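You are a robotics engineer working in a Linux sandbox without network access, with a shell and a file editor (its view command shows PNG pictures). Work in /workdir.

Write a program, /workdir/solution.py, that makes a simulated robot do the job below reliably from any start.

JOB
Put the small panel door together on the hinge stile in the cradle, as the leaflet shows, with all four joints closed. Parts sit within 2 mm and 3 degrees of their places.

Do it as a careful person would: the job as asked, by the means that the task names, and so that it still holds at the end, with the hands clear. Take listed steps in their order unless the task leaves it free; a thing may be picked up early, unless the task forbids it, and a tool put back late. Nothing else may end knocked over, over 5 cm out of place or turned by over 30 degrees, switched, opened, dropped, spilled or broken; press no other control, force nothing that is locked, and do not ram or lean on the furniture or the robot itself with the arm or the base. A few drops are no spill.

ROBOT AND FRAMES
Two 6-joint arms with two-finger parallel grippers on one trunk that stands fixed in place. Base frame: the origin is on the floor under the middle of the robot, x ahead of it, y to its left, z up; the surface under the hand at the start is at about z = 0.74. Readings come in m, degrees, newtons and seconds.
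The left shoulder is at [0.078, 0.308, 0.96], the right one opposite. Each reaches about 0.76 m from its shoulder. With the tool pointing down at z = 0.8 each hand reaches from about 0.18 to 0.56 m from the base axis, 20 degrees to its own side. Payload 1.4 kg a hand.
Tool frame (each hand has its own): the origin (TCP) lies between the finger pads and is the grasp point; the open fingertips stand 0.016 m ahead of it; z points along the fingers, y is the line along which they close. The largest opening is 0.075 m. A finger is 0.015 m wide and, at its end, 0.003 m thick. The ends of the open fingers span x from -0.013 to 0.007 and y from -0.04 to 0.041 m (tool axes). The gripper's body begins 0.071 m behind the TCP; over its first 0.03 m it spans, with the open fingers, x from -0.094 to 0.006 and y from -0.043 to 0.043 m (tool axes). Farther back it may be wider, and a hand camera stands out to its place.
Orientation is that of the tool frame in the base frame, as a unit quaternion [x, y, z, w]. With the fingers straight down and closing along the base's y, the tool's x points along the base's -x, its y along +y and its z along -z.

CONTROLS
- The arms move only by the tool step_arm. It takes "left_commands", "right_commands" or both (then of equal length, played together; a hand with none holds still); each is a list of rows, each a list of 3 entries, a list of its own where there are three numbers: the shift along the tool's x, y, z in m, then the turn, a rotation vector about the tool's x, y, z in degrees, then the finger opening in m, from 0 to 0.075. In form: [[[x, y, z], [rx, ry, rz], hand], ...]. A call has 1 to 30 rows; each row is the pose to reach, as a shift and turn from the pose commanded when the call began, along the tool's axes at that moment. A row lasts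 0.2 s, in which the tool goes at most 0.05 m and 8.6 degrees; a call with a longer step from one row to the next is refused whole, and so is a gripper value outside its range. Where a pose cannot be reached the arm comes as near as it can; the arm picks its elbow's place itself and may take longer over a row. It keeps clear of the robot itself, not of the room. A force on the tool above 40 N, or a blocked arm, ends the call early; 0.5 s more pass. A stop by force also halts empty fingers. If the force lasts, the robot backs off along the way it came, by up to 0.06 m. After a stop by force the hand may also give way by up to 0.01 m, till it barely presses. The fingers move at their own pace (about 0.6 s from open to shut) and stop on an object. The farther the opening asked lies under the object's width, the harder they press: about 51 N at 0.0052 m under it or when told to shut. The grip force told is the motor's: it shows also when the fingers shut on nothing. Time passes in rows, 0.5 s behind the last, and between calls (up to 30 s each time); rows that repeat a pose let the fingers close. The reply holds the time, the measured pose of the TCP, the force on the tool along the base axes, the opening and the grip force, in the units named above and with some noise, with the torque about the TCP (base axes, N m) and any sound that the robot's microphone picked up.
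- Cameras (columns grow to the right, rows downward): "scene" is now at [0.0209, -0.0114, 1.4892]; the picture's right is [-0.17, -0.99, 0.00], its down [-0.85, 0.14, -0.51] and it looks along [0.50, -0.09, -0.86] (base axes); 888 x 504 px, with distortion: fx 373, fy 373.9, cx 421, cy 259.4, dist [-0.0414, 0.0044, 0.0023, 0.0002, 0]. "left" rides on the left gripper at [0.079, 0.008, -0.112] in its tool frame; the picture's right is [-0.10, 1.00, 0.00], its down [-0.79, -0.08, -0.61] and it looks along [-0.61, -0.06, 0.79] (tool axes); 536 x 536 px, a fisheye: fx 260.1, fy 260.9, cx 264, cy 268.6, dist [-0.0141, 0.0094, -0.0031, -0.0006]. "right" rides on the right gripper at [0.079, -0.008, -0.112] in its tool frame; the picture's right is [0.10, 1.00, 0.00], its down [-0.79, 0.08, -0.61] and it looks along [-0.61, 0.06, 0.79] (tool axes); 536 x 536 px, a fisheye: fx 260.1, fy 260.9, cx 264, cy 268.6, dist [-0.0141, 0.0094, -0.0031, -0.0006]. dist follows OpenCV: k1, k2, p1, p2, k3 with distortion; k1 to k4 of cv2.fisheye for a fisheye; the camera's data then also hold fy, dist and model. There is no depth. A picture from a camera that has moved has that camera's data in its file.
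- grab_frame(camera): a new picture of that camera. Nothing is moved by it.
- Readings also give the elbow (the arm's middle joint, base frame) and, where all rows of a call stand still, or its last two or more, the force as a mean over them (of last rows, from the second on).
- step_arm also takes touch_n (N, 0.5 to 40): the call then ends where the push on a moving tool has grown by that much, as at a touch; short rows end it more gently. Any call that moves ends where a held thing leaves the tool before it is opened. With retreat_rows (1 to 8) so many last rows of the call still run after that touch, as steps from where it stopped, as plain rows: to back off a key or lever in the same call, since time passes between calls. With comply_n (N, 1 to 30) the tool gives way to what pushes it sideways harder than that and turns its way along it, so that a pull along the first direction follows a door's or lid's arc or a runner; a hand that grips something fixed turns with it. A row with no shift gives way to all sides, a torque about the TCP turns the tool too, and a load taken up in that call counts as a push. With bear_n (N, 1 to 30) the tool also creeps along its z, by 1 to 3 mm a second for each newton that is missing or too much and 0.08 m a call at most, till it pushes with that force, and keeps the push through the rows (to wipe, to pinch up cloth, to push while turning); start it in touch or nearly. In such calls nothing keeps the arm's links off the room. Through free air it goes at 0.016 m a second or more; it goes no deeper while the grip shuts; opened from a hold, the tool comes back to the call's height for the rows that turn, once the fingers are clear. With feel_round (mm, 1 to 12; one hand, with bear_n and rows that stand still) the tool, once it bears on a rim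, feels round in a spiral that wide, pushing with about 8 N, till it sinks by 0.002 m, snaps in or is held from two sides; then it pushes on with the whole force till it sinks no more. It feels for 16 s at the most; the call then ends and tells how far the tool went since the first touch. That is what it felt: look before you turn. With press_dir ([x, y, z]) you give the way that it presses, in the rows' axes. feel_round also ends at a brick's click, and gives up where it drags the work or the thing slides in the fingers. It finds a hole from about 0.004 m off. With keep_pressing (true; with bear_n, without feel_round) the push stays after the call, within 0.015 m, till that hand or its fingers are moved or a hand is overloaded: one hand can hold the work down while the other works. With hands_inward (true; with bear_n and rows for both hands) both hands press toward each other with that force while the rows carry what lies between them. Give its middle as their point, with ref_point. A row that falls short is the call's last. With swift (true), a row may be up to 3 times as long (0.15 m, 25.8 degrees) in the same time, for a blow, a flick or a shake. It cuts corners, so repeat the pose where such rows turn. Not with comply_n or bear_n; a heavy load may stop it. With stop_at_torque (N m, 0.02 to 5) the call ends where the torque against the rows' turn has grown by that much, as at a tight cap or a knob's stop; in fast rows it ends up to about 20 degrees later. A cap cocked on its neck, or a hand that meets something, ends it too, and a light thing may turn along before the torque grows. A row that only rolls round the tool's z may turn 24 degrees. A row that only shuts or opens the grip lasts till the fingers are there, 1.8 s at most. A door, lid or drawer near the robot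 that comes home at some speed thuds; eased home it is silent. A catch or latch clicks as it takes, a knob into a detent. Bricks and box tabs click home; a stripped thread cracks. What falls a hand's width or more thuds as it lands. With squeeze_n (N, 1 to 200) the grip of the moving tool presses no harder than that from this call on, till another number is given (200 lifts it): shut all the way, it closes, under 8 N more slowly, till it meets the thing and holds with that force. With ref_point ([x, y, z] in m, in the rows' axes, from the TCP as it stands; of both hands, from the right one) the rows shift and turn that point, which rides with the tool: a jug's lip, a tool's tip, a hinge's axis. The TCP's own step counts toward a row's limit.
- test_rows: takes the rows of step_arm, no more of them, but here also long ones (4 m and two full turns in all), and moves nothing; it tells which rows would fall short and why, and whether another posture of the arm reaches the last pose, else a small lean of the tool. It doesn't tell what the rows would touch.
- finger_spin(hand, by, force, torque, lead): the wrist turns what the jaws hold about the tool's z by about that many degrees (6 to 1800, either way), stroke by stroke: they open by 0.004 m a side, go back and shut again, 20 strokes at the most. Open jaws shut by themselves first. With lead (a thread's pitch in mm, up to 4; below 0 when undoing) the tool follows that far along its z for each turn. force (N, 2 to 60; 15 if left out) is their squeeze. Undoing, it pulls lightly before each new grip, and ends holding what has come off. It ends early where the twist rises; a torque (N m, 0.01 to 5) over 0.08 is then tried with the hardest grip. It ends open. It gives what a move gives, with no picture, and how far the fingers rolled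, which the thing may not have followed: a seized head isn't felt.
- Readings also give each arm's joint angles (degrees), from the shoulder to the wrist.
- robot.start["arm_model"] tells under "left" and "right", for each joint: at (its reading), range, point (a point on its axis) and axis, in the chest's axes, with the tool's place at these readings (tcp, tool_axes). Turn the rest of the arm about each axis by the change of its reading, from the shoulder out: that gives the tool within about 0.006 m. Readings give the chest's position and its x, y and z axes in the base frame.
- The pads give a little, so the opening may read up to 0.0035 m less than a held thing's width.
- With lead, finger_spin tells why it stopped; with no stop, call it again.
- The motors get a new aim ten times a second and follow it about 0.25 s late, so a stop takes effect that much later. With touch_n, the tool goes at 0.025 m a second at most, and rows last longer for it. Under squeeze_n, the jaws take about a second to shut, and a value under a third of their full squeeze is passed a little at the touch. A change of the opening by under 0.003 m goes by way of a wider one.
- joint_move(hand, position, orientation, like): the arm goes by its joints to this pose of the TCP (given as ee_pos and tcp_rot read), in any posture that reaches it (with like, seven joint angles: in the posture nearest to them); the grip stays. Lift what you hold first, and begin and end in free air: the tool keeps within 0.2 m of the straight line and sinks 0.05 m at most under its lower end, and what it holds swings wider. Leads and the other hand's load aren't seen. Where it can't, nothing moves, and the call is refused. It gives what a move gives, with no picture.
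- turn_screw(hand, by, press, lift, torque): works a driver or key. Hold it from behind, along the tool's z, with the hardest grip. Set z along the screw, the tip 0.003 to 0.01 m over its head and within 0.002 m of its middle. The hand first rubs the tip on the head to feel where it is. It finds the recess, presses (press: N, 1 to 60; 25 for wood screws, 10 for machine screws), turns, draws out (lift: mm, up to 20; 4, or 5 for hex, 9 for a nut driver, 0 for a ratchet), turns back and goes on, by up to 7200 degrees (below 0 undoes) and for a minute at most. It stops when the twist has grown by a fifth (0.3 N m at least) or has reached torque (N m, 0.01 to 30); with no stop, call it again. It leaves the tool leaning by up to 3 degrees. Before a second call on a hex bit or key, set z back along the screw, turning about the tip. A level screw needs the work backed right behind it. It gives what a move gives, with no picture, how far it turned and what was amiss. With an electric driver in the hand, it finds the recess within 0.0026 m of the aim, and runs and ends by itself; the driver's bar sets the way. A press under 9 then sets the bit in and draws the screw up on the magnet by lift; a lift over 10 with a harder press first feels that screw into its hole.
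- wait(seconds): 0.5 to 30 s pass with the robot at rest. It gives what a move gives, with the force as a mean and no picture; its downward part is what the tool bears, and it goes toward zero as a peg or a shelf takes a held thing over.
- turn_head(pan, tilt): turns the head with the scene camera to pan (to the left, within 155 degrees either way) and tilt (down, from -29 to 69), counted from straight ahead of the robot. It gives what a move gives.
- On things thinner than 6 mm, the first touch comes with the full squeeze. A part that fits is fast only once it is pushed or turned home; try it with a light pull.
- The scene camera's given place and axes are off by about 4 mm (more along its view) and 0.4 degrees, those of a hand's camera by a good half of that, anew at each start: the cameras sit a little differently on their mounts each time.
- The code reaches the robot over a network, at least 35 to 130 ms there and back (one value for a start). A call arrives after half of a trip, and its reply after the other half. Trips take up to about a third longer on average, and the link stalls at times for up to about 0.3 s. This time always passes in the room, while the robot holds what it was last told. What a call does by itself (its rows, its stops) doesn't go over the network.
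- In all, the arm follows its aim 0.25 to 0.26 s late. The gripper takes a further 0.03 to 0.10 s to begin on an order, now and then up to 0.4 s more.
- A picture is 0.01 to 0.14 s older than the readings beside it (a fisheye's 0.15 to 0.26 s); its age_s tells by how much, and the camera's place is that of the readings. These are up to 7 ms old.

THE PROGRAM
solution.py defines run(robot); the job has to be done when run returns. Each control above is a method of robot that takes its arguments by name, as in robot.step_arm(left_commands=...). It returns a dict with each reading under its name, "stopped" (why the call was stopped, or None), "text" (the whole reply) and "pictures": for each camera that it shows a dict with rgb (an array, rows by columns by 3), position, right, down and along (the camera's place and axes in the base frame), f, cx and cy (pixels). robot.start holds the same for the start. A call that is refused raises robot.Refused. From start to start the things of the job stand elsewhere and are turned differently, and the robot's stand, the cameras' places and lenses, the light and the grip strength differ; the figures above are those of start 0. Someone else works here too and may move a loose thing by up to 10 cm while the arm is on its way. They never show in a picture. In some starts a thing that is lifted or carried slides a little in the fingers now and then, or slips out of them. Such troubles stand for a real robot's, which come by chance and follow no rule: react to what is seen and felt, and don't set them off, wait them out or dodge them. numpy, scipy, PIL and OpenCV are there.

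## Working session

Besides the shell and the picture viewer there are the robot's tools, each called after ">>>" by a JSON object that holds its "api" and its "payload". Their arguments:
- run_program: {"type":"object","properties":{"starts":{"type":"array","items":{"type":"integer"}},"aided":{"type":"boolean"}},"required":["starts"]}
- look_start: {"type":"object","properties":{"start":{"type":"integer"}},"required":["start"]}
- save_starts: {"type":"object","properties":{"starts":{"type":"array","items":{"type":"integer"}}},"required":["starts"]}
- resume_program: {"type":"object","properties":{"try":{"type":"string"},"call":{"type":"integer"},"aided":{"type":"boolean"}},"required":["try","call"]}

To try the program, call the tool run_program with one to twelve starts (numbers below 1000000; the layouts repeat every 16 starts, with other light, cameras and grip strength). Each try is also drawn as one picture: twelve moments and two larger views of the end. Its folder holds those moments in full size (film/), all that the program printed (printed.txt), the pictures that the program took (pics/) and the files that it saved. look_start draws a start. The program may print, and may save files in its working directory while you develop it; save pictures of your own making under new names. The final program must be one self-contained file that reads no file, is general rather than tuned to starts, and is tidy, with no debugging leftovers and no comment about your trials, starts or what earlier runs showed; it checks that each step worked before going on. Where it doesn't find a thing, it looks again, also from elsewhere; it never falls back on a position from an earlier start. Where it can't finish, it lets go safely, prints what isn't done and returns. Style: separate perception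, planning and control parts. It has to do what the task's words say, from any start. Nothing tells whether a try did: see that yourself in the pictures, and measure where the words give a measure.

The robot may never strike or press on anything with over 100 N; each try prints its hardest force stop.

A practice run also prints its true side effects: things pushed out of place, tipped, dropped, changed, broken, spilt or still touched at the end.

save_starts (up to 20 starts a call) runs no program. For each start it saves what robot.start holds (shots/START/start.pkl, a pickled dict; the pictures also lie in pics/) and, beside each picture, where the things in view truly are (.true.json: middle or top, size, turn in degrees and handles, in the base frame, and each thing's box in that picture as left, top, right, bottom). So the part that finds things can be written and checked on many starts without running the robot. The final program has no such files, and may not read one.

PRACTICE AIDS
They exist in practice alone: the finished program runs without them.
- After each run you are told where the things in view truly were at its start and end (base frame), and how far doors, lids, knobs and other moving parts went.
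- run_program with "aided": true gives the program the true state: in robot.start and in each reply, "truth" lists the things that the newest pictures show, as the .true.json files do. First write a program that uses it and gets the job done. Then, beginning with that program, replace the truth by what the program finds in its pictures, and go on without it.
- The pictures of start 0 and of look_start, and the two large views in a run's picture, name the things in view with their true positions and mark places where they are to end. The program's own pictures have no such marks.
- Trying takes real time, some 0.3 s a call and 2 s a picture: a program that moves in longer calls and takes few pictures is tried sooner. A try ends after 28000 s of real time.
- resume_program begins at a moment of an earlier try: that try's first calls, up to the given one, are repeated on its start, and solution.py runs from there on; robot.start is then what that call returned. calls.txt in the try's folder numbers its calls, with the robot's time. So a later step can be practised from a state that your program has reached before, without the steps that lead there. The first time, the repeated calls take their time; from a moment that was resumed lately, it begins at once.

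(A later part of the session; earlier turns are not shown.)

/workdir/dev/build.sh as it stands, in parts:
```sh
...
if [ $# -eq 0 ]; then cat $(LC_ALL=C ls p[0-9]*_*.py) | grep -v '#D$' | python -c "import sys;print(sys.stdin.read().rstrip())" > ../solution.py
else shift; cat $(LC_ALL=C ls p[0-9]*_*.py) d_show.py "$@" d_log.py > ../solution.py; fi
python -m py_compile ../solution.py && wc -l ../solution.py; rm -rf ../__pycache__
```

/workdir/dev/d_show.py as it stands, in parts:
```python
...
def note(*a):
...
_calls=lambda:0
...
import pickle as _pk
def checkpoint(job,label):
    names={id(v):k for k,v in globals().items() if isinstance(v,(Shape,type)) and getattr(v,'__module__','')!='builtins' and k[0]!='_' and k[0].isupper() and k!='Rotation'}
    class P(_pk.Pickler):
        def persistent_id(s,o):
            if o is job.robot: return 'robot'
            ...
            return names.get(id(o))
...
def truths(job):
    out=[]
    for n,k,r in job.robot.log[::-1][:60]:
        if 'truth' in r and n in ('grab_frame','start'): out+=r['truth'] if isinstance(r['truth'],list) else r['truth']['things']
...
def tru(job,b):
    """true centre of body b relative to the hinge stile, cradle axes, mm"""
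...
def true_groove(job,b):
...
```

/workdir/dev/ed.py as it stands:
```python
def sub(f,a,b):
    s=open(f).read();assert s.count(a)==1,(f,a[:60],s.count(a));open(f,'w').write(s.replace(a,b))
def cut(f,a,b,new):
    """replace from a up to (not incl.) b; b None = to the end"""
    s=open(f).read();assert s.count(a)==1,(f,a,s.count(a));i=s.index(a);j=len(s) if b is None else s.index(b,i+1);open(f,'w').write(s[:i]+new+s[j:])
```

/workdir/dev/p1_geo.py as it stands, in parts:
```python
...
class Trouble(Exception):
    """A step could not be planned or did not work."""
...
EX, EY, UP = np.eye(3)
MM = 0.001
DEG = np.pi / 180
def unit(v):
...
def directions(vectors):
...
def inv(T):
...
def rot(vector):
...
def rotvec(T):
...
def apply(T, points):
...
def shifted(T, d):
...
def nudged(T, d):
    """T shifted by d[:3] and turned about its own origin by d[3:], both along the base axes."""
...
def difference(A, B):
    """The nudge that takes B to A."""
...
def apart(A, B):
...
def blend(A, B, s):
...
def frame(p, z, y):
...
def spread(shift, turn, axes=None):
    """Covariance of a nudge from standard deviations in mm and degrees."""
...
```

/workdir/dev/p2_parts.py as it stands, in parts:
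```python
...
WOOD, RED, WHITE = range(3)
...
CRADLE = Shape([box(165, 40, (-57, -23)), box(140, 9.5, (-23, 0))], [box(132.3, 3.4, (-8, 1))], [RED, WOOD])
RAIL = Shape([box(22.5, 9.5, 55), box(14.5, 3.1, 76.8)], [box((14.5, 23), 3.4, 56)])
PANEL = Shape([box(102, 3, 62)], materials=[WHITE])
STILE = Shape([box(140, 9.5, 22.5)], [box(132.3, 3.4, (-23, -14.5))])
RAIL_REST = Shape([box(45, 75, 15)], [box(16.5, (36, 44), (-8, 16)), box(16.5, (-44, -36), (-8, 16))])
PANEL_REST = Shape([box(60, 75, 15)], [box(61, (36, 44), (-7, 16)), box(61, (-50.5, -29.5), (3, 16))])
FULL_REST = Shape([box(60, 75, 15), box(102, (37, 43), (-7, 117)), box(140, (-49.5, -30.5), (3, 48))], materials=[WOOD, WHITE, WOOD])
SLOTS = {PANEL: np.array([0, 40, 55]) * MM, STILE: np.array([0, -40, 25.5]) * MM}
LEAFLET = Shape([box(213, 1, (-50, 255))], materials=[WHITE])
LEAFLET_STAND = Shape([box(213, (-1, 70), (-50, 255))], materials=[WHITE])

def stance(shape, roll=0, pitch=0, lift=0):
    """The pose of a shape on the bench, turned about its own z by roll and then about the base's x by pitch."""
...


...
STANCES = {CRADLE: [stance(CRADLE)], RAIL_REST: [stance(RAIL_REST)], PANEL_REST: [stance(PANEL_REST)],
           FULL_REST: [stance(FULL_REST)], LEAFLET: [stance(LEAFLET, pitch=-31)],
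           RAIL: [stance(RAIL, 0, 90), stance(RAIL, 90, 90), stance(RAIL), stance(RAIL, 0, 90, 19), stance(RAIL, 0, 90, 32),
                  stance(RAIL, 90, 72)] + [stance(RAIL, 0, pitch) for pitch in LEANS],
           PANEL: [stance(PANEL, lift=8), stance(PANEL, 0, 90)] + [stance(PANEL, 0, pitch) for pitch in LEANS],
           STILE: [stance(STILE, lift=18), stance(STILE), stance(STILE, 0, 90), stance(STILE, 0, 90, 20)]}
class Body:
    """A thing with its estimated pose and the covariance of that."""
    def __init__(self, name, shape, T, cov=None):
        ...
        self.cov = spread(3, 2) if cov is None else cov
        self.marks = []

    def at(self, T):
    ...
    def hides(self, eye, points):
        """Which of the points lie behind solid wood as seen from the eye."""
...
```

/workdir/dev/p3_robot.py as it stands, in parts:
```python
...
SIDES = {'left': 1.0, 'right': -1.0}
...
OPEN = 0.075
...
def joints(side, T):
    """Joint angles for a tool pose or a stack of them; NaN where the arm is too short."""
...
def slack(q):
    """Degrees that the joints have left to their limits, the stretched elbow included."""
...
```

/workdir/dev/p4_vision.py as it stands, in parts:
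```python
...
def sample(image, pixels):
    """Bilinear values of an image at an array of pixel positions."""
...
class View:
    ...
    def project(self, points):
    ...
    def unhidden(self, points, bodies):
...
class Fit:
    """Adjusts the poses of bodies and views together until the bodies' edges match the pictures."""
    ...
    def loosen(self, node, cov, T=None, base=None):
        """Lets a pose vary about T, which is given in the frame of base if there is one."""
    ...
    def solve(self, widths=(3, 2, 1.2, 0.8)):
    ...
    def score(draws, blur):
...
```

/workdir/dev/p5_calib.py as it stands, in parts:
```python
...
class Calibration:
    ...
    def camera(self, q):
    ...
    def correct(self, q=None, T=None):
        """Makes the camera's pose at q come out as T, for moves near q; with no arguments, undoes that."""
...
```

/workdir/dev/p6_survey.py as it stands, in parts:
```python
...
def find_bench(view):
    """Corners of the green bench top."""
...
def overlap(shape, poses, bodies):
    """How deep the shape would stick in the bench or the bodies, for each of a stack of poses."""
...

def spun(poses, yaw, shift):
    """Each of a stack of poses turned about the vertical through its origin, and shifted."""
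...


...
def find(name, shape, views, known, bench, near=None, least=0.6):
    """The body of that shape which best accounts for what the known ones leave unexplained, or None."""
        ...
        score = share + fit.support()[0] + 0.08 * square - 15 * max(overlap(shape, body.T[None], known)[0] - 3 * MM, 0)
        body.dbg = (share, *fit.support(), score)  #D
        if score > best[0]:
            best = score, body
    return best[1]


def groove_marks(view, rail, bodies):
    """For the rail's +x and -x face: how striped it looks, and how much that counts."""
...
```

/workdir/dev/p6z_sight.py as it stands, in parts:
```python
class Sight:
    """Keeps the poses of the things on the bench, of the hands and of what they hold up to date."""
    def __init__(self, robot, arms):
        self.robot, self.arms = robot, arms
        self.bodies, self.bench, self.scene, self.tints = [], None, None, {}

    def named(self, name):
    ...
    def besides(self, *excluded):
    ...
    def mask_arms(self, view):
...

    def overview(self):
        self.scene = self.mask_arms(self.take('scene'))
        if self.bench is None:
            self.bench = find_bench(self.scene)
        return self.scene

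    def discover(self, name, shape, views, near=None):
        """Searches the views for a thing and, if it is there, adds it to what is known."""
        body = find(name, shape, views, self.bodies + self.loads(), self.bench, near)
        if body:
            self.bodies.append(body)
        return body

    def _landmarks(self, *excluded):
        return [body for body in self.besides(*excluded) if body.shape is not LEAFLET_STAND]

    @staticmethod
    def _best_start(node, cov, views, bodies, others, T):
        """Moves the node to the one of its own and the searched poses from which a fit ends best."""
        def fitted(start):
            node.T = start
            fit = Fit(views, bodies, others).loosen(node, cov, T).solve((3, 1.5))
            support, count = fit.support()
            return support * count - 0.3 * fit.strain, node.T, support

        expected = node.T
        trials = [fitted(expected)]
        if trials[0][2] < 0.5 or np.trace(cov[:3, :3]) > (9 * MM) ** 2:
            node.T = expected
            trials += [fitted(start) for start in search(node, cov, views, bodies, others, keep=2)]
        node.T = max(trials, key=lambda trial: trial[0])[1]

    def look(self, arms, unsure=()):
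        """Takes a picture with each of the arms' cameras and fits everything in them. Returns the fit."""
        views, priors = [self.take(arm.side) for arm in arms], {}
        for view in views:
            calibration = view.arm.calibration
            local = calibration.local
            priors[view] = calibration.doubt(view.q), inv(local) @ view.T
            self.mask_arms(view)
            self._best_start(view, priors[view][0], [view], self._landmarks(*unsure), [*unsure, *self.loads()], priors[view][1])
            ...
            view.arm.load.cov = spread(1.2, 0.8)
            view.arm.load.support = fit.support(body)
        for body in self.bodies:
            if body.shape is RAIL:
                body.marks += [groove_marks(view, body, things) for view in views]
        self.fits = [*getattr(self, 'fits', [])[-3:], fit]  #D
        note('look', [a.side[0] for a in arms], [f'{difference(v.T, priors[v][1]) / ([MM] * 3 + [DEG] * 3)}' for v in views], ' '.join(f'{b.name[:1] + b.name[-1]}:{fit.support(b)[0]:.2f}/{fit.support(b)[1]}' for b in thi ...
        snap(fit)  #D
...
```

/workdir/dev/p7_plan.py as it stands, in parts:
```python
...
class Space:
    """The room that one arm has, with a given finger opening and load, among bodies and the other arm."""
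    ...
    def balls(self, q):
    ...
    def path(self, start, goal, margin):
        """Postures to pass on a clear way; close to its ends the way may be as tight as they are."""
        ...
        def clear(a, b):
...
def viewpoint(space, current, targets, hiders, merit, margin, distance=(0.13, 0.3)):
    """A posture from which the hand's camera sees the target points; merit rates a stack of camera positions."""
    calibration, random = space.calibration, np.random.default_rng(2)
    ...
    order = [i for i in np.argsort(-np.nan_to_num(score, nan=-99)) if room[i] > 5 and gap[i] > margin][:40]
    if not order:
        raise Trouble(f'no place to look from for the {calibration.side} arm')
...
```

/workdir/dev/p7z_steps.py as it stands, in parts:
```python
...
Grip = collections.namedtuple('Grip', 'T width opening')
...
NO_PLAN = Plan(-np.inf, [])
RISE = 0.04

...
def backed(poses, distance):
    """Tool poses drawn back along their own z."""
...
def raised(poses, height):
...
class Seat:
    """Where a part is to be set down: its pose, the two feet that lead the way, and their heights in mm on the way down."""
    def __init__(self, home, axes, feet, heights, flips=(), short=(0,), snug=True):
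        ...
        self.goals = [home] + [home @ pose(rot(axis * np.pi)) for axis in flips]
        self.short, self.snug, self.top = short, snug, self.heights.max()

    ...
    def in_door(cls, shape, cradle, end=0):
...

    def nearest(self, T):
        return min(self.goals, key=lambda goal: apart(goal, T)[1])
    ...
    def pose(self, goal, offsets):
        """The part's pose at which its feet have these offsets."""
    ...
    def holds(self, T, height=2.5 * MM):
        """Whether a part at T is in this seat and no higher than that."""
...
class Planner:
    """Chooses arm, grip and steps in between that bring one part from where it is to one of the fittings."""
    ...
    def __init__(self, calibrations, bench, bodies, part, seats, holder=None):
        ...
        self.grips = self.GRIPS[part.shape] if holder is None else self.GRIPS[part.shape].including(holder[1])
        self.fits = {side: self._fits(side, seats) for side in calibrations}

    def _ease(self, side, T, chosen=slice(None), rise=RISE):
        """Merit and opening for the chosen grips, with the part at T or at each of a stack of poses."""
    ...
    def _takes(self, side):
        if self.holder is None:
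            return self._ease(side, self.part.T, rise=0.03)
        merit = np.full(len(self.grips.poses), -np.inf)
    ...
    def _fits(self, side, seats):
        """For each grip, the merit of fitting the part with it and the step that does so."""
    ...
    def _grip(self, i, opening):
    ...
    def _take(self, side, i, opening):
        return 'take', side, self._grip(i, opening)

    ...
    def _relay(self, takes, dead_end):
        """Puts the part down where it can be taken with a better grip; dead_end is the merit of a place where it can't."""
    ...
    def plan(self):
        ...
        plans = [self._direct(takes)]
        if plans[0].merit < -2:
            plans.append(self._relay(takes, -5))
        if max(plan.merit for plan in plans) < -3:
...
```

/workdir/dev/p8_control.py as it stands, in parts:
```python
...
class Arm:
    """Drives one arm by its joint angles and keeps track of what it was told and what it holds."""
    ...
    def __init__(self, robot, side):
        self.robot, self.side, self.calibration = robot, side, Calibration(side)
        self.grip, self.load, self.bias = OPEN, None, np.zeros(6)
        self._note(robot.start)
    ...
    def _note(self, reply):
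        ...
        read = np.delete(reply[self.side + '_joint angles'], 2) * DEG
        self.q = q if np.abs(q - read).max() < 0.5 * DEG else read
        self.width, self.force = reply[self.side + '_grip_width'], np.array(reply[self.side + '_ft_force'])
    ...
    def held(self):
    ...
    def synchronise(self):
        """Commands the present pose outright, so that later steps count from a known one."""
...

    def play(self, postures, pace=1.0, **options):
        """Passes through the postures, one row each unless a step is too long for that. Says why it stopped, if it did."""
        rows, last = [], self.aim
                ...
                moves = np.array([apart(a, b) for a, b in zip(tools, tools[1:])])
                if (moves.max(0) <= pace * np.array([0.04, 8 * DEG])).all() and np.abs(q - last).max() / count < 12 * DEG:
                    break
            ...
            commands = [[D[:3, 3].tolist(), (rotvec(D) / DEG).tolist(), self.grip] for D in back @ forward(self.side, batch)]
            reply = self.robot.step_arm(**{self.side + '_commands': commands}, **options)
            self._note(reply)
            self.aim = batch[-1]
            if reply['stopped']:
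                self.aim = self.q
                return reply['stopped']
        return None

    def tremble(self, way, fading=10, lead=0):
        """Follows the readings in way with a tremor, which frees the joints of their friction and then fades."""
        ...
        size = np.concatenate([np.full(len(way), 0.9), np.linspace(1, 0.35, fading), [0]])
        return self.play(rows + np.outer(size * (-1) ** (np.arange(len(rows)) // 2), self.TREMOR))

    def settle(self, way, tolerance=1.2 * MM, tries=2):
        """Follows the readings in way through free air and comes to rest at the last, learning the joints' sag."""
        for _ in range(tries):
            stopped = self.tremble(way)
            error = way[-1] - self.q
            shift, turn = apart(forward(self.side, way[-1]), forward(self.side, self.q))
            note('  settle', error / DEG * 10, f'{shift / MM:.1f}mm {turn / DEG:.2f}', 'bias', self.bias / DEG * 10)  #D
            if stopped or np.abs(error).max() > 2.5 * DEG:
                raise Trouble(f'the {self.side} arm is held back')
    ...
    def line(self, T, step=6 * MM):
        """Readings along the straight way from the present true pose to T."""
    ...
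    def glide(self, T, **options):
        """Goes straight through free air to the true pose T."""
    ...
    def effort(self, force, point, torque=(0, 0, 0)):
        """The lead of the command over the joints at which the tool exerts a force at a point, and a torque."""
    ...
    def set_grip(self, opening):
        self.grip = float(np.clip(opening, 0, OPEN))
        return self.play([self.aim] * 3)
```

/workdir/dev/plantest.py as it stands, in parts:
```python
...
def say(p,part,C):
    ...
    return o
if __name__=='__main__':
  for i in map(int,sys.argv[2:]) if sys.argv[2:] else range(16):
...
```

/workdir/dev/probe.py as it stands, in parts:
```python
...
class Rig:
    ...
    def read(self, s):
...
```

```bash
cd /workdir/dev; python - <<'E'
from ed import *
f='p7z_steps.py'
sub(f,'''self.short, self.snug, self.top = short, snug, self.heights.max()''','''self.short, self.snug, self.top, self.entered = short, snug, self.heights.max(), False''')
sub(f,'''    def nearest(self, T):''','''    def rest_of_way(self, T):
        """This seat for a part at T that is on its way in already."""
        rest, now = copy.copy(self), self.offsets(T)[:, 2]
        rest.heights = np.vstack([now, self.heights[(self.heights < now - 2 * MM).all(1) | ~self.heights.any(1)]])
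        rest.goals, rest.top, rest.entered = [self.nearest(T)], now.max(), True
        rest.short = [short for short in self.short if short < max(now.min() - 0.01, MM)]
        return rest

    def nearest(self, T):''')
sub(f,'''        self.fits = {side: self._fits(side, seats) for side in calibrations}
''','''        self.fits = {side: self._fits(side, seats) for side in calibrations}
        self.rise = 0 if seats[0].entered else RISE
''')
sub(f,"return self._ease(side, self.part.T, rise=0.03)","return self._ease(side, self.part.T, rise=self.rise)")
sub(f,"return 'take', side, self._grip(i, opening)","return 'take', side, self._grip(i, opening), self.rise")
sub(f,"RISE = 0.04","RISE = 0.032")
sub(f,'''        if plans[0].merit < -2:
''','''        if not self.rise and plans[0].steps:
            return plans[0]
        if plans[0].merit < -2:
''')
sub(f,'''        if not self.rise and plans[0].steps:
            return plans[0]
        if plans[0].merit < -2:
            plans.append(self._relay(takes, -5))
        if max(plan.merit for plan in plans) < -3:
''','''        if self.rise and plans[0].merit < -2:
            plans.append(self._relay(takes, -5))
        if self.rise and max(plan.merit for plan in plans) < -3:
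''')

f='p7_plan.py'
sub(f,'''    """A posture from which the hand's camera sees the target points; merit rates a stack of camera positions."""''','''    """The merit and the posture for the best look at the target points; merit rates a stack of camera positions."""''')
cut(f,'    if not order:',None,'''    hidden = [np.any([body.hides(eyes[i], targets) for body in hiders], 0).mean() for i in order]
    return max(((score[i] - 4 * share, q[i]) for i, share in zip(order, hidden)), key=lambda found: found[0], default=(-np.inf, None))


''')

f='p6_survey.py'
sub(f,'''        body.dbg = (share, *fit.support(), score)  #D
''','''        body.dbg = (share, *fit.support(), score)  #D
        body.doubtful = score < 1.5 or not square
''')
sub('p2_parts.py','''        self.marks = []
''','''        self.marks, self.doubtful = [], False
''')
sub(f,'def groove_marks','''def agreement(view, body, bodies):
    """The share of a body's visible skin that has its colour in the view; 1 where too little of it is visible."""
    shape = body.shape
    points = apply(body.T, shape.skin + 0.3 * MM * shape.skin_normal)
    facing = (directions(view.T[:3, 3] - points) * (shape.skin_normal @ body.T[:3, :3].T)).sum(1)
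    pixels = view.project(points)
    seen = (facing > 0.25) & (sample(view.free, pixels) > 0.99) & view.unhidden(points, bodies)
    if seen.sum() < 8:
        return 1.0
    colours = sample(view.maps, pixels[seen])
    colours[:, WHITE] = 1 - sample(view.table, pixels[seen])
    return float(np.minimum(2 * colours[np.arange(seen.sum()), shape.skin_material[seen]], 1).mean())


def groove_marks''')

f='p6z_sight.py'
cut(f,'    def overview(','    def _landmarks','''    def overview(self):
        """A new view from the head, set in line with what is known."""
        self.scene = self.mask_arms(self.take('scene'))
        if self.bench is None:
            self.bench = find_bench(self.scene)
        Fit([self.scene], self._landmarks()).loosen(self.scene, spread(4, 0.4)).solve()
        return self.scene

    def discover(self, name, views, near=None):
        """Searches the views for a thing. If it is there, that replaces what was known of it."""
        old, filled = self.named(name), name == 'panel rest' and not self.stocked
        known = self.besides(old) + self.loads()
        body = find(name, FULL_REST if filled else THINGS[name], views, known, self.bench, near)
        note('discover', name, body and (np.round(body.dbg, 2).tolist(), body.T[:3, 3] / MM, body.T[2, :3] * 10))  #D
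        if body is None:
            return None
        body.shape = LEAFLET_STAND if name == 'leaflet' else THINGS[name]
        if name == 'cradle':
            body.T = frame([*body.T[:2, 3], STANCES[CRADLE][0][2, 3]], UP, body.T[:3, 1] * np.sign(body.T[0, 1]))
        self.bodies = self.besides(old) + [body]
        if filled:
            self.stocked = True
            self.bodies += [Body(part, THINGS[part], body.T @ pose(None, SLOTS[THINGS[part]]), spread([4, 2, 0.5], [1.5, 0.3, 1], body.T))
                            for part in ('panel', 'stile')]
        return body

    def missing(self):
        return [name for name in THINGS if not self.named(name) and name not in [load.name for load in self.loads()]]

    def take_stock(self, views):
        """Drops what is no longer where it was, and searches the views for all that is missing."""
        shares = {body: agreement(views[0], body, self.bodies + self.loads()) for body in self._landmarks(self.named('cradle'))}
        note('stock', ' '.join(f'{b.name}:{s:.2f}' for b, s in shares.items()))  #D
        doubted = [body for body, share in shares.items() if share < 0.7]
        self.bodies = self.besides(*doubted)
        for name in THINGS:
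            if name in self.missing() and (self.stocked or name not in ('panel', 'stile')):
                self.discover(name, views)
        self.bodies += [body for body in doubted if shares[body] > 0.45 and not self.named(body.name)]

    def confirms(self, body, fit):
        """Whether the pictures of a fit show the body where it is thought to be."""
        support, count = fit.support(body)
        share = min(agreement(view, body, fit.all) for view in fit.views)
        note('  confirms', body.name, round(support, 2), count, round(share, 2))  #D
        return share > 0.75 and (support > 0.25 or count < 12)

''')
sub(f,"self.bodies, self.bench, self.scene, self.tints = [], None, None, {}","self.bodies, self.bench, self.scene, self.tints, self.stocked = [], None, None, {}, False")
sub('p2_parts.py','''def stance(''','''THINGS = {'cradle': CRADLE, 'leaflet': LEAFLET, 'panel rest': PANEL_REST, 'rail rest': RAIL_REST,
          'panel': PANEL, 'stile': STILE, 'rail 1': RAIL, 'rail 2': RAIL}


def stance(''')
sub('p2_parts.py',"materials=[WHITE])\n\n\nTHINGS","materials=[WHITE])\nTHINGS")
sub(f,'''            view.arm.load.support = fit.support(body)
''','''            view.arm.load.doubtful = not self.confirms(body, fit)
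''')
sub(f,'''        for body in self.bodies:
            if body.shape is RAIL:
                body.marks += [groove_marks(view, body, things) for view in views]
        self.fits = [*getattr(self, 'fits', [])[-3:], fit]  #D
''','''        for body in self.bodies:
            if body.shape is RAIL and fit.support(body)[0] > 0.4:
                body.marks += [groove_marks(view, body, things) for view in views]
        dump_faces(self, fit)  #D
''')

f='p8_control.py'
sub(f,'''            self.aim = batch[-1]
            if reply['stopped']:
                self.aim = self.q
                return reply['stopped']
        return None
''','''            self.aim = self.q if reply['stopped'] else batch[-1]
            if self.load and self.width < 0.35 * self.girth:
                name, self.load = self.load.name, None
                raise Trouble(f'the {name} has slipped out of the {self.side} hand')
            if reply['stopped']:
                raise Trouble(f'the {self.side} arm was stopped: {reply["stopped"]}')
''')
sub(f,"def play(self, postures, pace=1.0, **options):","def play(self, postures):")
sub(f,"one row each unless a step is too long for that. Says why it stopped, if it did.","one row each unless a step is too long for that.")
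sub(f,"pace * np.array([0.04, 8 * DEG])","[0.04, 8 * DEG]")
sub(f,"commands}, **options)","commands})")
sub(f,"        return self.play(rows +","        self.play(rows +")
sub(f,"stopped = self.tremble(way)","self.tremble(way)")
sub(f,"if stopped or np.abs","if np.abs")
sub(f,"        return self.play([self.aim] * 3)","        self.play([self.aim] * 3)")
sub(f,"self.grip, self.load, self.bias = OPEN, None, np.zeros(6)","self.grip, self.load, self.girth, self.bias = OPEN, None, 0, np.zeros(6)")
sub(f,"""            note('  settle', error / DEG * 10, f'{shift / MM:.1f}mm {turn / DEG:.2f}', 'bias', self.bias / DEG * 10)  #D
""","""            if shift > 4 * MM: note('  settle', error / DEG * 10, f'{shift / MM:.1f}mm {turn / DEG:.2f}', 'bias', self.bias / DEG * 10)  #D
""")
E
cat > p8z_hands.py <<'E'
# ======================================================================================================
# Control: looking, taking, sliding and fitting
# ======================================================================================================

PARKED = np.array([-55, -12, 115, 72, 90, 0]) * DEG


class Hands:
    """Carries out the steps of a plan with both arms, watching each as it goes."""

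    def __init__(self, arms, sight):
        self.arms, self.sight = arms, sight

    def other(self, arm):
        return next(a for a in self.arms.values() if a is not arm)

    def space(self, arm, alone=False):
        other = self.other(arm)
        centres, radii = Space(other.calibration, [], other.width, other.load).balls(other.q[None])
        return Space(arm.calibration, self.sight.bodies, arm.width, arm.load, None if alone else (centres[0], radii))

    def travel(self, arm, q):
        arm.calibration.correct()
        arm.play([posture + arm.bias for posture in self.space(arm).path(arm.q, q, arm.margin)])

    def park(self, arm):
        if np.abs(arm.q - PARKED).max() > 5 * DEG:
            self.travel(arm, PARKED)

    def go(self, arm, T):
        """Travels to the true tool pose T and comes to rest there."""
        arm.calibration.correct()
        q = arm.calibration.joints(T)
        if slack(q) < -1.5:
            raise Trouble(f'the {arm.side} arm cannot reach')
        self.travel(arm, q)
        arm.settle([q])

    def peek(self, arms, targets, merit, distance, unsure=(), room=0.01):
        """Looks at the target points with whichever of the arms gets the best view of them. Returns the fit."""
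        options = []
        for arm in arms:
            arm.calibration.correct()
            options.append((*viewpoint(self.space(arm, True), arm.q, targets, self.sight.bodies, merit, arm.margin + room, distance), arm))
        _, q, arm = max(options, key=lambda option: option[0])
        if q is None:
            raise Trouble('there is no place to look from')
        self.park(self.other(arm))
        self.travel(arm, q)
        arm.settle([q], tries=1)
        return self.sight.look([arm], unsure)

    def _behold(self, arm, part, unsure=False):
        """Looks at a part that the hand is closing in on, and forgets its place if it is not there."""
        if not self.sight.confirms(part, self.sight.look([arm], [part] * unsure)):
            part.doubtful = True
            raise Trouble(f'the {part.name} is not where it was')

    def _grasp(self, arm, part, grip):
        arm.set_grip(grip.opening)
        self.go(arm, backed(part.T @ grip.T, 0.04))
        part.cov = part.cov + spread([3, 3, 1], [0.5, 0.5, 2])
        self._behold(arm, part, True)
        for distance in (0.018, 0):
            arm.glide(backed(part.T @ grip.T, distance))
            self._behold(arm, part)
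        if apart(arm.tool, part.T @ grip.T)[0] > 2 * MM:
            arm.glide(part.T @ grip.T)
        note('before close', difference(arm.tool, part.T @ grip.T) / ([MM] * 3 + [DEG] * 3))  #D
        arm.set_grip(0)
        note('width', arm.width)  #D
        if not -4 * MM < arm.width - grip.width < 2 * MM:
            arm.set_grip(grip.opening)
            part.doubtful = True
            raise Trouble(f'the {arm.side} hand did not get hold of the {part.name}')
        self.sight.bodies.remove(part)
        arm.load, arm.girth = part.at(inv(arm.tool) @ part.T), grip.width
        arm.load.cov = spread(2.5, 2.5)

    def _let_go(self, arm, opening):
        arm.load = None
        arm.set_grip(opening)
        arm.tremble(arm.line(backed(arm.tool, 0.04)), 0)

    def take(self, part, side, grip, rise):
        arm = self.arms[side]
        self.park(self.other(arm))
        self._grasp(arm, part, grip)
        T0 = arm.load.T  #D
        arm.tremble(arm.line(raised(arm.tool, rise), 4 * MM), 6)
        self.sight.look([arm])
        note('in hand', difference(arm.load.T, T0) / ([MM] * 3 + [DEG] * 3), tru(self, arm.held))  #D

    def hand_over(self, part, side, T, grip):
        giver, taker = self.arms[side], self.other(self.arms[side])
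        self.go(giver, T @ inv(giver.load.T))
        giver.load.cov = spread(3, 3)
        self.sight.look([giver])
        part.T, part.cov, load, giver.load = giver.held.T, spread(4, 1.5), giver.load, None
        self.sight.bodies.append(part)
        try:
            self._grasp(taker, part, grip)
        except Trouble:
            self.sight.bodies.remove(part)
            giver.load = load
            raise
        self._let_go(giver, giver.girth + 0.028)
        self.sight.look([taker])
        self.park(giver)

    def drag(self, part, side, way, width):
        arm, planned = self.arms[side], part.T
        self.park(self.other(arm))
        arm.set_grip(width)
        self.go(arm, raised(way[0], 0.02))
        part.cov = part.cov + spread([3, 3, 1], [0.5, 0.5, 2])
        self._behold(arm, part, True)
        way = way + pose(np.zeros((3, 3)), (part.T - planned)[:3, 3] * [1, 1, 0]) * [[1], [1], [1], [0]]
        arm.glide(raised(way[0], 3 * MM))
        tips = apply(way[0], 0.016 * UP)
        arm.tremble(arm.line(way[0]), 4, arm.effort(-5 * UP, tips))
        start, trail = arm.tool, arm.calibration.joints(np.array([blend(a, b, s) for a, b in zip(way, way[1:]) for s in np.linspace(0.2, 1, 5)]))
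        arm.tremble(trail, 3, arm.effort(-5 * UP, tips))
        move = difference(arm.tool @ inv(start) @ part.T, part.T) * 0.9
        part.T, part.cov = nudged(part.T, move * [1, 1, 0, 0, 0, 1]), spread([10, 10, 0.5], [0.5, 0.5, 10])
        arm.tremble(arm.line(raised(arm.tool, 0.02)), 6)
        self._behold(arm, part, True)

    def _watcher(self, arm, seat):
        """Puts the other hand's camera where it sees the part's feet across the holding hand's line of sight."""
        watcher = self.other(arm)
        watcher.calibration.correct()
        feet = seat.feet + max(seat.top - 0.012, 0) * UP
        spot = feet.mean(0)
        targets = (feet[:, None] + np.array(list(itertools.product((-1, 1), repeat=3))) * 0.02).reshape(-1, 3)
        own = unit((arm.calibration.camera(arm.q)[:3, 3] - spot) * [1, 1, 0])
        way = arm.calibration.joints(np.array([raised(arm.tool, -drop) for drop in np.linspace(0, seat.top + 0.01, 4)] + [backed(arm.tool, 0.04)]))
        centres, radii = self.space(arm).balls(way[np.isfinite(way).all(1)])
        space = self.space(watcher)
        space.other = np.vstack(centres), np.tile(radii, len(centres))

        def merit(eyes):
            sight = directions(eyes - spot)
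            return 4 * np.minimum(np.abs(np.cross(sight, own)[:, 2]), 0.75) - 12 * np.linalg.norm(eyes - spot, axis=1)

        q = viewpoint(space, watcher.q, targets, self.sight.bodies, merit, 0.025, (0.12, 0.25))[1]
        if q is None:
            return []
        self.travel(watcher, q)
        watcher.settle([q], tries=1)
        note('watcher', (watcher.calibration.camera(q)[:3, 3] - spot) @ seat.axes / MM, 'own', own @ seat.axes)  #D
        return [watcher]

    def fit(self, part, side, seat, goal, short, opening):
        """Lowers the held part into a seat, station by station, lets go short of it by so much and backs away."""
        arm, sight = self.arms[side], self.sight
        hand = (goal @ inv(arm.load.T) @ pose(None, -0.1 * UP))[:3, 3]
        far_first = 1 if seat.entered or np.argmax(np.linalg.norm(seat.feet - hand, axis=1)) == 0 else -1
        stations = [np.outer(np.maximum(heights[::far_first], short), UP) for heights in seat.heights]

        def tool_at(offsets):
            return seat.pose(goal, offsets) @ inv(arm.load.T)

        def measure():
            sight.look(eyes)
            offsets = seat.offsets(arm.held.T)
            note('    feet', (offsets / MM).ravel(), 'tilt', rotvec(inv(goal) @ arm.held.T) / DEG, 'F', arm.force, tru(self, arm.held))  #D
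            return offsets

        if not seat.entered:
            approach = max((0.002, 0.007, 0.012), key=lambda rise: min(slack(arm.calibration.joints(raised(tool_at(stations[0]), rise))), 2) + rise)
            self.go(arm, raised(tool_at(stations[0]), approach))
        eyes = [arm] + (self._watcher(arm, seat) if seat.snug else [])
        arm.load.cov = spread(3, 3)
        measure()
        if arm.load.doubtful:
            raise Trouble(f'the {part.name} is not as it should be in the hand')
        for _ in range(4 * (seat.snug and not seat.entered)):
            arm.glide(tool_at(stations[0]))
            if np.abs(measure() - stations[0])[:, :2].max() < 0.9 * MM:
                break
        checkpoint(self, 'hover_' + part.name[0] + part.name[-1])  #D
        for station, above in zip(stations[1:], stations):
            if (station == above).all():
                continue
            note('  station', station[:, 2] / MM)  #D
            for attempt in range(7):
                arm.tremble(arm.line(tool_at(station), 2.5 * MM), 6)
                now = measure()[:, 2]
                stuck = now - station[:, 2] > (2.5 if station.any() else 1.2) * MM
                if not stuck.any():
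                    break
                resting = np.outer(np.maximum(station[:, 2], now - 1.5 * MM), UP)
                swing = np.outer(stuck if attempt % 2 == 0 else [1, 1], (EY, EX)[attempt % 2]) * (2.5 + 0.6 * attempt) * MM * seat.snug
                way = arm.calibration.joints(np.array([tool_at(resting + swing * np.sin(a)) for a in np.linspace(0, 4 * np.pi, 21)]))
                arm.tremble(way, 2, arm.effort(-(1.5 + 0.4 * attempt) * UP, (seat.feet + np.outer(now, UP))[stuck].mean(0)))
                note('  jiggled', attempt, (seat.offsets(arm.held.T) / MM).ravel())  #D
            else:
                raise Trouble(f'the {part.name} does not go in')
        part.T, part.cov = goal, spread([0.6, 0.6, 0.6 + 0.2 * short / MM], 0.4) if seat.snug else spread([2, 2, 0.3], [0.3, 0.3, 2])
        sight.bodies.append(part)
        self._let_go(arm, opening)
        arm.settle([arm.aim - arm.bias], tries=1)
        seen = sight.confirms(part, sight.look(eyes, [part]))
        note('placed', (seat.offsets(part.T) / MM).ravel(), tru(self, part))  #D
        if not seen:
            part.doubtful = True
            raise Trouble(f'the {part.name} is not where it was put')


E
cat > p9_job.py <<'E'
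# ======================================================================================================
# The job
# ======================================================================================================

class Job:
    """Decides what to do next from what is seen, until the door is together."""

    HEAD_POSES = [(0, 56), (25, 52), (-25, 52), (0, 66), (0, 42)]
    ROUNDS = 24

    def __init__(self, robot):
        self.robot, self.arms = robot, {side: Arm(robot, side) for side in SIDES}
        self.sight = Sight(robot, self.arms)
        self.hands, self.head = Hands(self.arms, self.sight), None
        globals()['JOB'] = self  #D

    def survey(self):
        """Finds all things, from the head if it can, else with the hands' cameras."""
        sight = self.sight
        for arm in self.arms.values():
            self.hands.park(arm)
        for head in self.HEAD_POSES:
            if head != self.head:
                self.robot.turn_head(pan=head[0], tilt=head[1])
                self.head = head
            sight.take_stock([sight.overview()])
            if not sight.missing():
                return
        raise Trouble(f'cannot find the {" and the ".join(sight.missing())}')

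    def calibrate(self, arm):
        """Looks at the cradle from three sides to learn how the arm differs from its readings."""
        cradle, s = self.sight.named('cradle'), SIDES[arm.side]
        for direction in ([-1, 0.5 * s, 2.5], [-0.3, 1.2 * s, 1], [-1, -0.1 * s, 0.6]):
            self.hands.peek([arm], cradle.corners, lambda eyes: 4 * directions(eyes - cradle.T[:3, 3]) @ unit(direction), (0.2, 0.33))

    def inspect(self, name):
        """Looks closely at a loose part until its stance and, for a rail, its grooved side are clear."""
        sight, part, arms = self.sight, self.sight.named(name), self.arms.values()
        if part.doubtful:
            middle, views = part.T[:3, 3], [sight.scene]
            for side in (1, -1):
                slant = unit(UP + 0.8 * side * unit(np.cross(UP, part.T[:3, part.shape.bounds[1].argmax()]) + 1e-3 * EX))
                views = self.hands.peek(arms, part.corners, lambda eyes: 4 * directions(eyes - middle) @ slant, (0.17, 0.26), room=0.03).views + views
            part = sight.discover(name, views, (middle, 0.12))
            if part is None:
                sight.bodies.remove(sight.named(name))
                raise Trouble(f'the {name} was lost from sight')
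            part.doubtful = False
        if part.shape is RAIL and not part.grooved:
            for face in (1, -1):
                normal, middle = face * part.T[:3, 0], apply(part.T, 0.0235 * face * EX)
                if normal[2] > -0.5:
                    targets = apply(part.T, [(0.0235 * face, 0, z) for z in np.linspace(-0.05, 0.05, 9)])
                    self.hands.peek(arms, targets, lambda eyes: 0.9 * (eyes - middle) @ normal / ((eyes - middle) ** 2).sum(1), (0.11, 0.2), [part])
            g = true_groove(self, part)
            note('marks', g, (np.array(part.marks).reshape(-1, 4) * 100).round().astype(int).tolist())
            if g < 0:
                part.T = part.T @ pose(rot(UP * np.pi))
            part.grooved = True

    def next_task(self):
        """The parts that may go in next and their seats; none when the door is together."""
        cradle = self.sight.named('cradle').T
        things = self.sight.bodies + self.sight.loads()
        for shape, ends in ((RAIL, (-1, 1)), (PANEL, (0,)), (STILE, (0,))):
            parts, seats = [body for body in things if body.shape is shape], []
            for seat in (Seat.in_door(shape, cradle, end) for end in ends):
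                entered = [part for part in parts if part in self.sight.bodies and seat.holds(part.T, seat.top - 8 * MM)]
                if entered and not seat.holds(entered[0].T):
                    return entered, [seat.rest_of_way(entered[0].T)]
                parts, seats = [part for part in parts if part not in entered], seats + [seat] * (not entered)
            if seats:
                return parts, seats
        return [], []

    def planner(self, part, seats):
        holder = next(((arm.side, Grip(inv(arm.load.T), arm.girth, 0)) for arm in self.arms.values() if arm.load), None)
        for arm in self.arms.values():
            arm.calibration.correct()
        calibrations = {side: arm.calibration for side, arm in self.arms.items()}
        return Planner(calibrations, self.sight.bench, self.sight.besides(part), part, seats, holder)

    def advance(self):
        """Brings one part to its place, or a step nearer to it. Returns whether the door is together."""
        loads = self.sight.loads()
        if not loads:
            self.survey()
        parts, seats = self.next_task()
        if not parts:
            return True
        if loads:
            parts = [part for part in parts if part.name == loads[0].name]
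        elif not seats[0].entered:
            for part in parts:
                self.inspect(part.name)
            parts = [self.sight.named(part.name) for part in parts]
            parts = [part for part in parts if not lies_under(part, self.sight.besides(part))] or parts
        plans = [(self.planner(part, seats).plan(), part) for part in parts]
        plans = [(plan, part) for plan, part in plans if plan.steps]
        if not plans:
            raise Trouble(f'found no way to bring the {parts[0].name} to its place')
        plan, part = min(plans, key=lambda option: option[0].merit)
        note('PLAN', part.name, say(plan, part, self.sight.named('cradle').T))  #D
        for action, *details in plan.steps:
            getattr(self.hands, action)(part, *details)
        checkpoint(self, f'done{_calls()}')  #D
        return False

    def recover(self):
        """Gets the hands clear after a step went wrong."""
        for arm in self.arms.values():
            arm.synchronise()

    def work(self):
        for arm in self.arms.values():
            arm.synchronise()
            arm.play([PARKED])
        self.survey()
        for side in ('right', 'left'):
            self.calibrate(self.arms[side])
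        self.loop()

    def loop(self):
        for _ in range(self.ROUNDS):
            if self.advance():
                return


def run(robot):
    Job(robot).work()
E
python - <<'E'
from ed import *
sub('p2_parts.py','self.marks, self.doubtful = [], False','self.marks, self.grooved, self.doubtful = [], False, False')
sub('p6_survey.py','def spun(','''def lies_under(part, bodies):
    """Whether lifting the part would take another one along."""
    lifted = np.array([shifted(part.T, height * UP) for height in (0.015, 0.03)])
    return overlap(part.shape, lifted, [body for body in bodies if body.shape in (RAIL, PANEL, STILE)]).max() > 2 * MM


def spun(''')
s=open('plantest.py').read();i=s.index('def say');j=s.index("if __name__")
open('d_show.py','a').write(s[i:j]+'''
def dump_faces(sight,fit):
    if not _OUT: return
    for b in fit.bodies:
        if b.shape is not RAIL or fit.support(b)[0]<.4: continue
        g=(b.grooved or b not in sight.bodies) or true_groove(JOB,b)
        for v in fit.views:
            for s in (1,-1):
                P=apply(b.T,[[(s*22.6*MM,y,z) for y in np.linspace(-12,12,49)*MM] for z in np.linspace(-52,52,36)*MM]);px=v.project(P)
                seen=(v.unhidden(P.reshape(-1,3),fit.all).reshape(P.shape[:2])&(sample(v.free,px)>.99))[:,8:-8].all(1)
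                if seen.sum()>5:
                    with open(_OUT+'/faces.pkl','ab') as f: _pk.dump(dict(call=_calls(),label=int(g)*s,held=b not in sight.bodies,rgb=sample(v.lens['rgb'].astype(np.float32),px),seen=seen,px=px,eye=apply(inv(b.T),v.T[:3,3]),up=b.T[2,:3],s=s),f)
''')
open('plantest.py','w').write(s[:i]+s[j:])
sub('d_show.py',"for n,k,r in job.robot.log[::-1][:60]:","for n,k,r in JOB.robot.log[::-1][:60]:")
sub('d_show.py',"def checkpoint(job,label):\n","def checkpoint(job,label):\n    job=JOB\n")
E
./build.sh dev
```

```text
2143 ../solution.py
```

>>> {"api": "run_program", "payload": {"starts": [34,29], "aided": true}}

```text
start 34: the program ran to its end; ended at 293 s after 116 calls; force stops 0; side effects: door rail1 is still touched; picture: runs/014_start34/film.png
truly, at the start (base frame, m): door rail middle [0.385, -0.033, 0.749], turned -155.0 degrees; door rail middle [0.383, 0.143, 0.749], turned 64.0 degrees; plywood panel middle [0.507, -0.312, 0.81], turned -5.0 degrees; plain stile middle [0.5, -0.392, 0.78], turned -5.0 degrees; panel rest middle [0.504, -0.352, 0.755], turned -5.0 degrees; hinge stile middle [0.5, -0.06, 0.774], turned -90.0 degrees; rail rest middle [0.49, 0.23, 0.755], turned -90.0 degrees
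truly, at the end (base frame, m): door rail middle [0.385, -0.033, 0.749], turned -155.0 degrees; door rail middle [0.499, -0.178, 0.852], turned 90.0 degrees; plywood panel middle [0.507, -0.312, 0.81], turned -5.0 degrees; plain stile middle [0.5, -0.392, 0.78], turned -5.0 degrees; hinge stile middle [0.5, -0.061, 0.775], turned -90.0 degrees; panel rest middle [0.504, -0.352, 0.755], turned -5.0 degrees; leaflet middle [0.815, -0.005, 0.873], turned -86.0 degrees; rail rest middle [0.49, 0.23, 0.755], turned -90.0 degrees
Traceback (most recent call last):
  File "solution.py", line 2139, in run
    try: _run(r)
         ~~~~^^^
  File "solution.py", line 2030, in run
    Job(robot).work()
    ~~~~~~~~~~~~~~~^^
  File "solution.py", line 2021, in work
    self.loop()
    ~~~~~~~~~^^
  File "solution.py", line 2025, in loop
    if self.advance():
       ~~~~~~~~~~~~^^
  File "solution.py", line 2005, in advance
    getattr(self.hands, action)(part, *details)
    ~~~~~~~~~~~~~~~~~~~~~~~~~~~^^^^^^^^^^^^^^^^
  File "solution.py", line 1888, in fit
    raise Trouble(f'the {part.name} does not go in')
<run_path>.Trouble: the rail 1 does not go in

calls 116 cpu 55

start 29: the program ran to its end; ended at 137 s after 48 calls; force stops 0; side effects: none; picture: runs/014_start29/film.png
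truly, at the start (base frame, m): door rail middle [0.397, 0.146, 0.749], turned 18.0 degrees; door rail middle [0.382, 0.387, 0.749], turned -103.0 degrees; plywood panel middle [0.456, -0.203, 0.81], turned 7.0 degrees; plain stile middle [0.466, -0.283, 0.78], turned 7.0 degrees; hinge stile middle [0.5, 0.04, 0.774], turned -90.0 degrees; rail rest middle [0.536, 0.333, 0.755], turned -99.0 degrees; panel rest middle [0.461, -0.243, 0.755], turned 7.0 degrees
truly, at the end (base frame, m): door rail middle [0.342, 0.093, 0.749], turned 17.0 degrees; plywood panel middle [0.456, -0.203, 0.81], turned 7.0 degrees; plain stile middle [0.466, -0.283, 0.78], turned 7.0 degrees; hinge stile middle [0.5, 0.04, 0.774], turned -90.0 degrees; rail rest middle [0.536, 0.333, 0.755], turned -99.0 degrees; leaflet middle [0.748, 0.162, 0.873], turned -87.0 degrees; panel rest middle [0.461, -0.243, 0.755], turned 7.0 degrees
Traceback (most recent call last):
  File "solution.py", line 2139, in run
    try: _run(r)
         ~~~~^^^
  File "solution.py", line 2030, in run
    Job(robot).work()
    ~~~~~~~~~~~~~~~^^
  File "solution.py", line 2021, in work
    self.loop()
    ~~~~~~~~~^^
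  File "solution.py", line 2025, in loop
    if self.advance():
       ~~~~~~~~~~~~^^
  File "solution.py", line 2005, in advance
    getattr(self.hands, action)(part, *details)
    ~~~~~~~~~~~~~~~~~~~~~~~~~~~^^^^^^^^^^^^^^^^
  File "solution.py", line 1777, in take
    self._grasp(arm, part, grip)
    ~~~~~~~~~~~^^^^^^^^^^^^^^^^^
  File "solution.py", line 1752, in _grasp
    self._behold(arm, part, True)
    ~~~~~~~~~~~~^^^^^^^^^^^^^^^^^
  File "solution.py", line 1746, in _behold
    raise Trouble(f'the {part.name} is not where it was')
<run_path>.Trouble: the rail 1 is not where it was

calls 48 cpu 27
```

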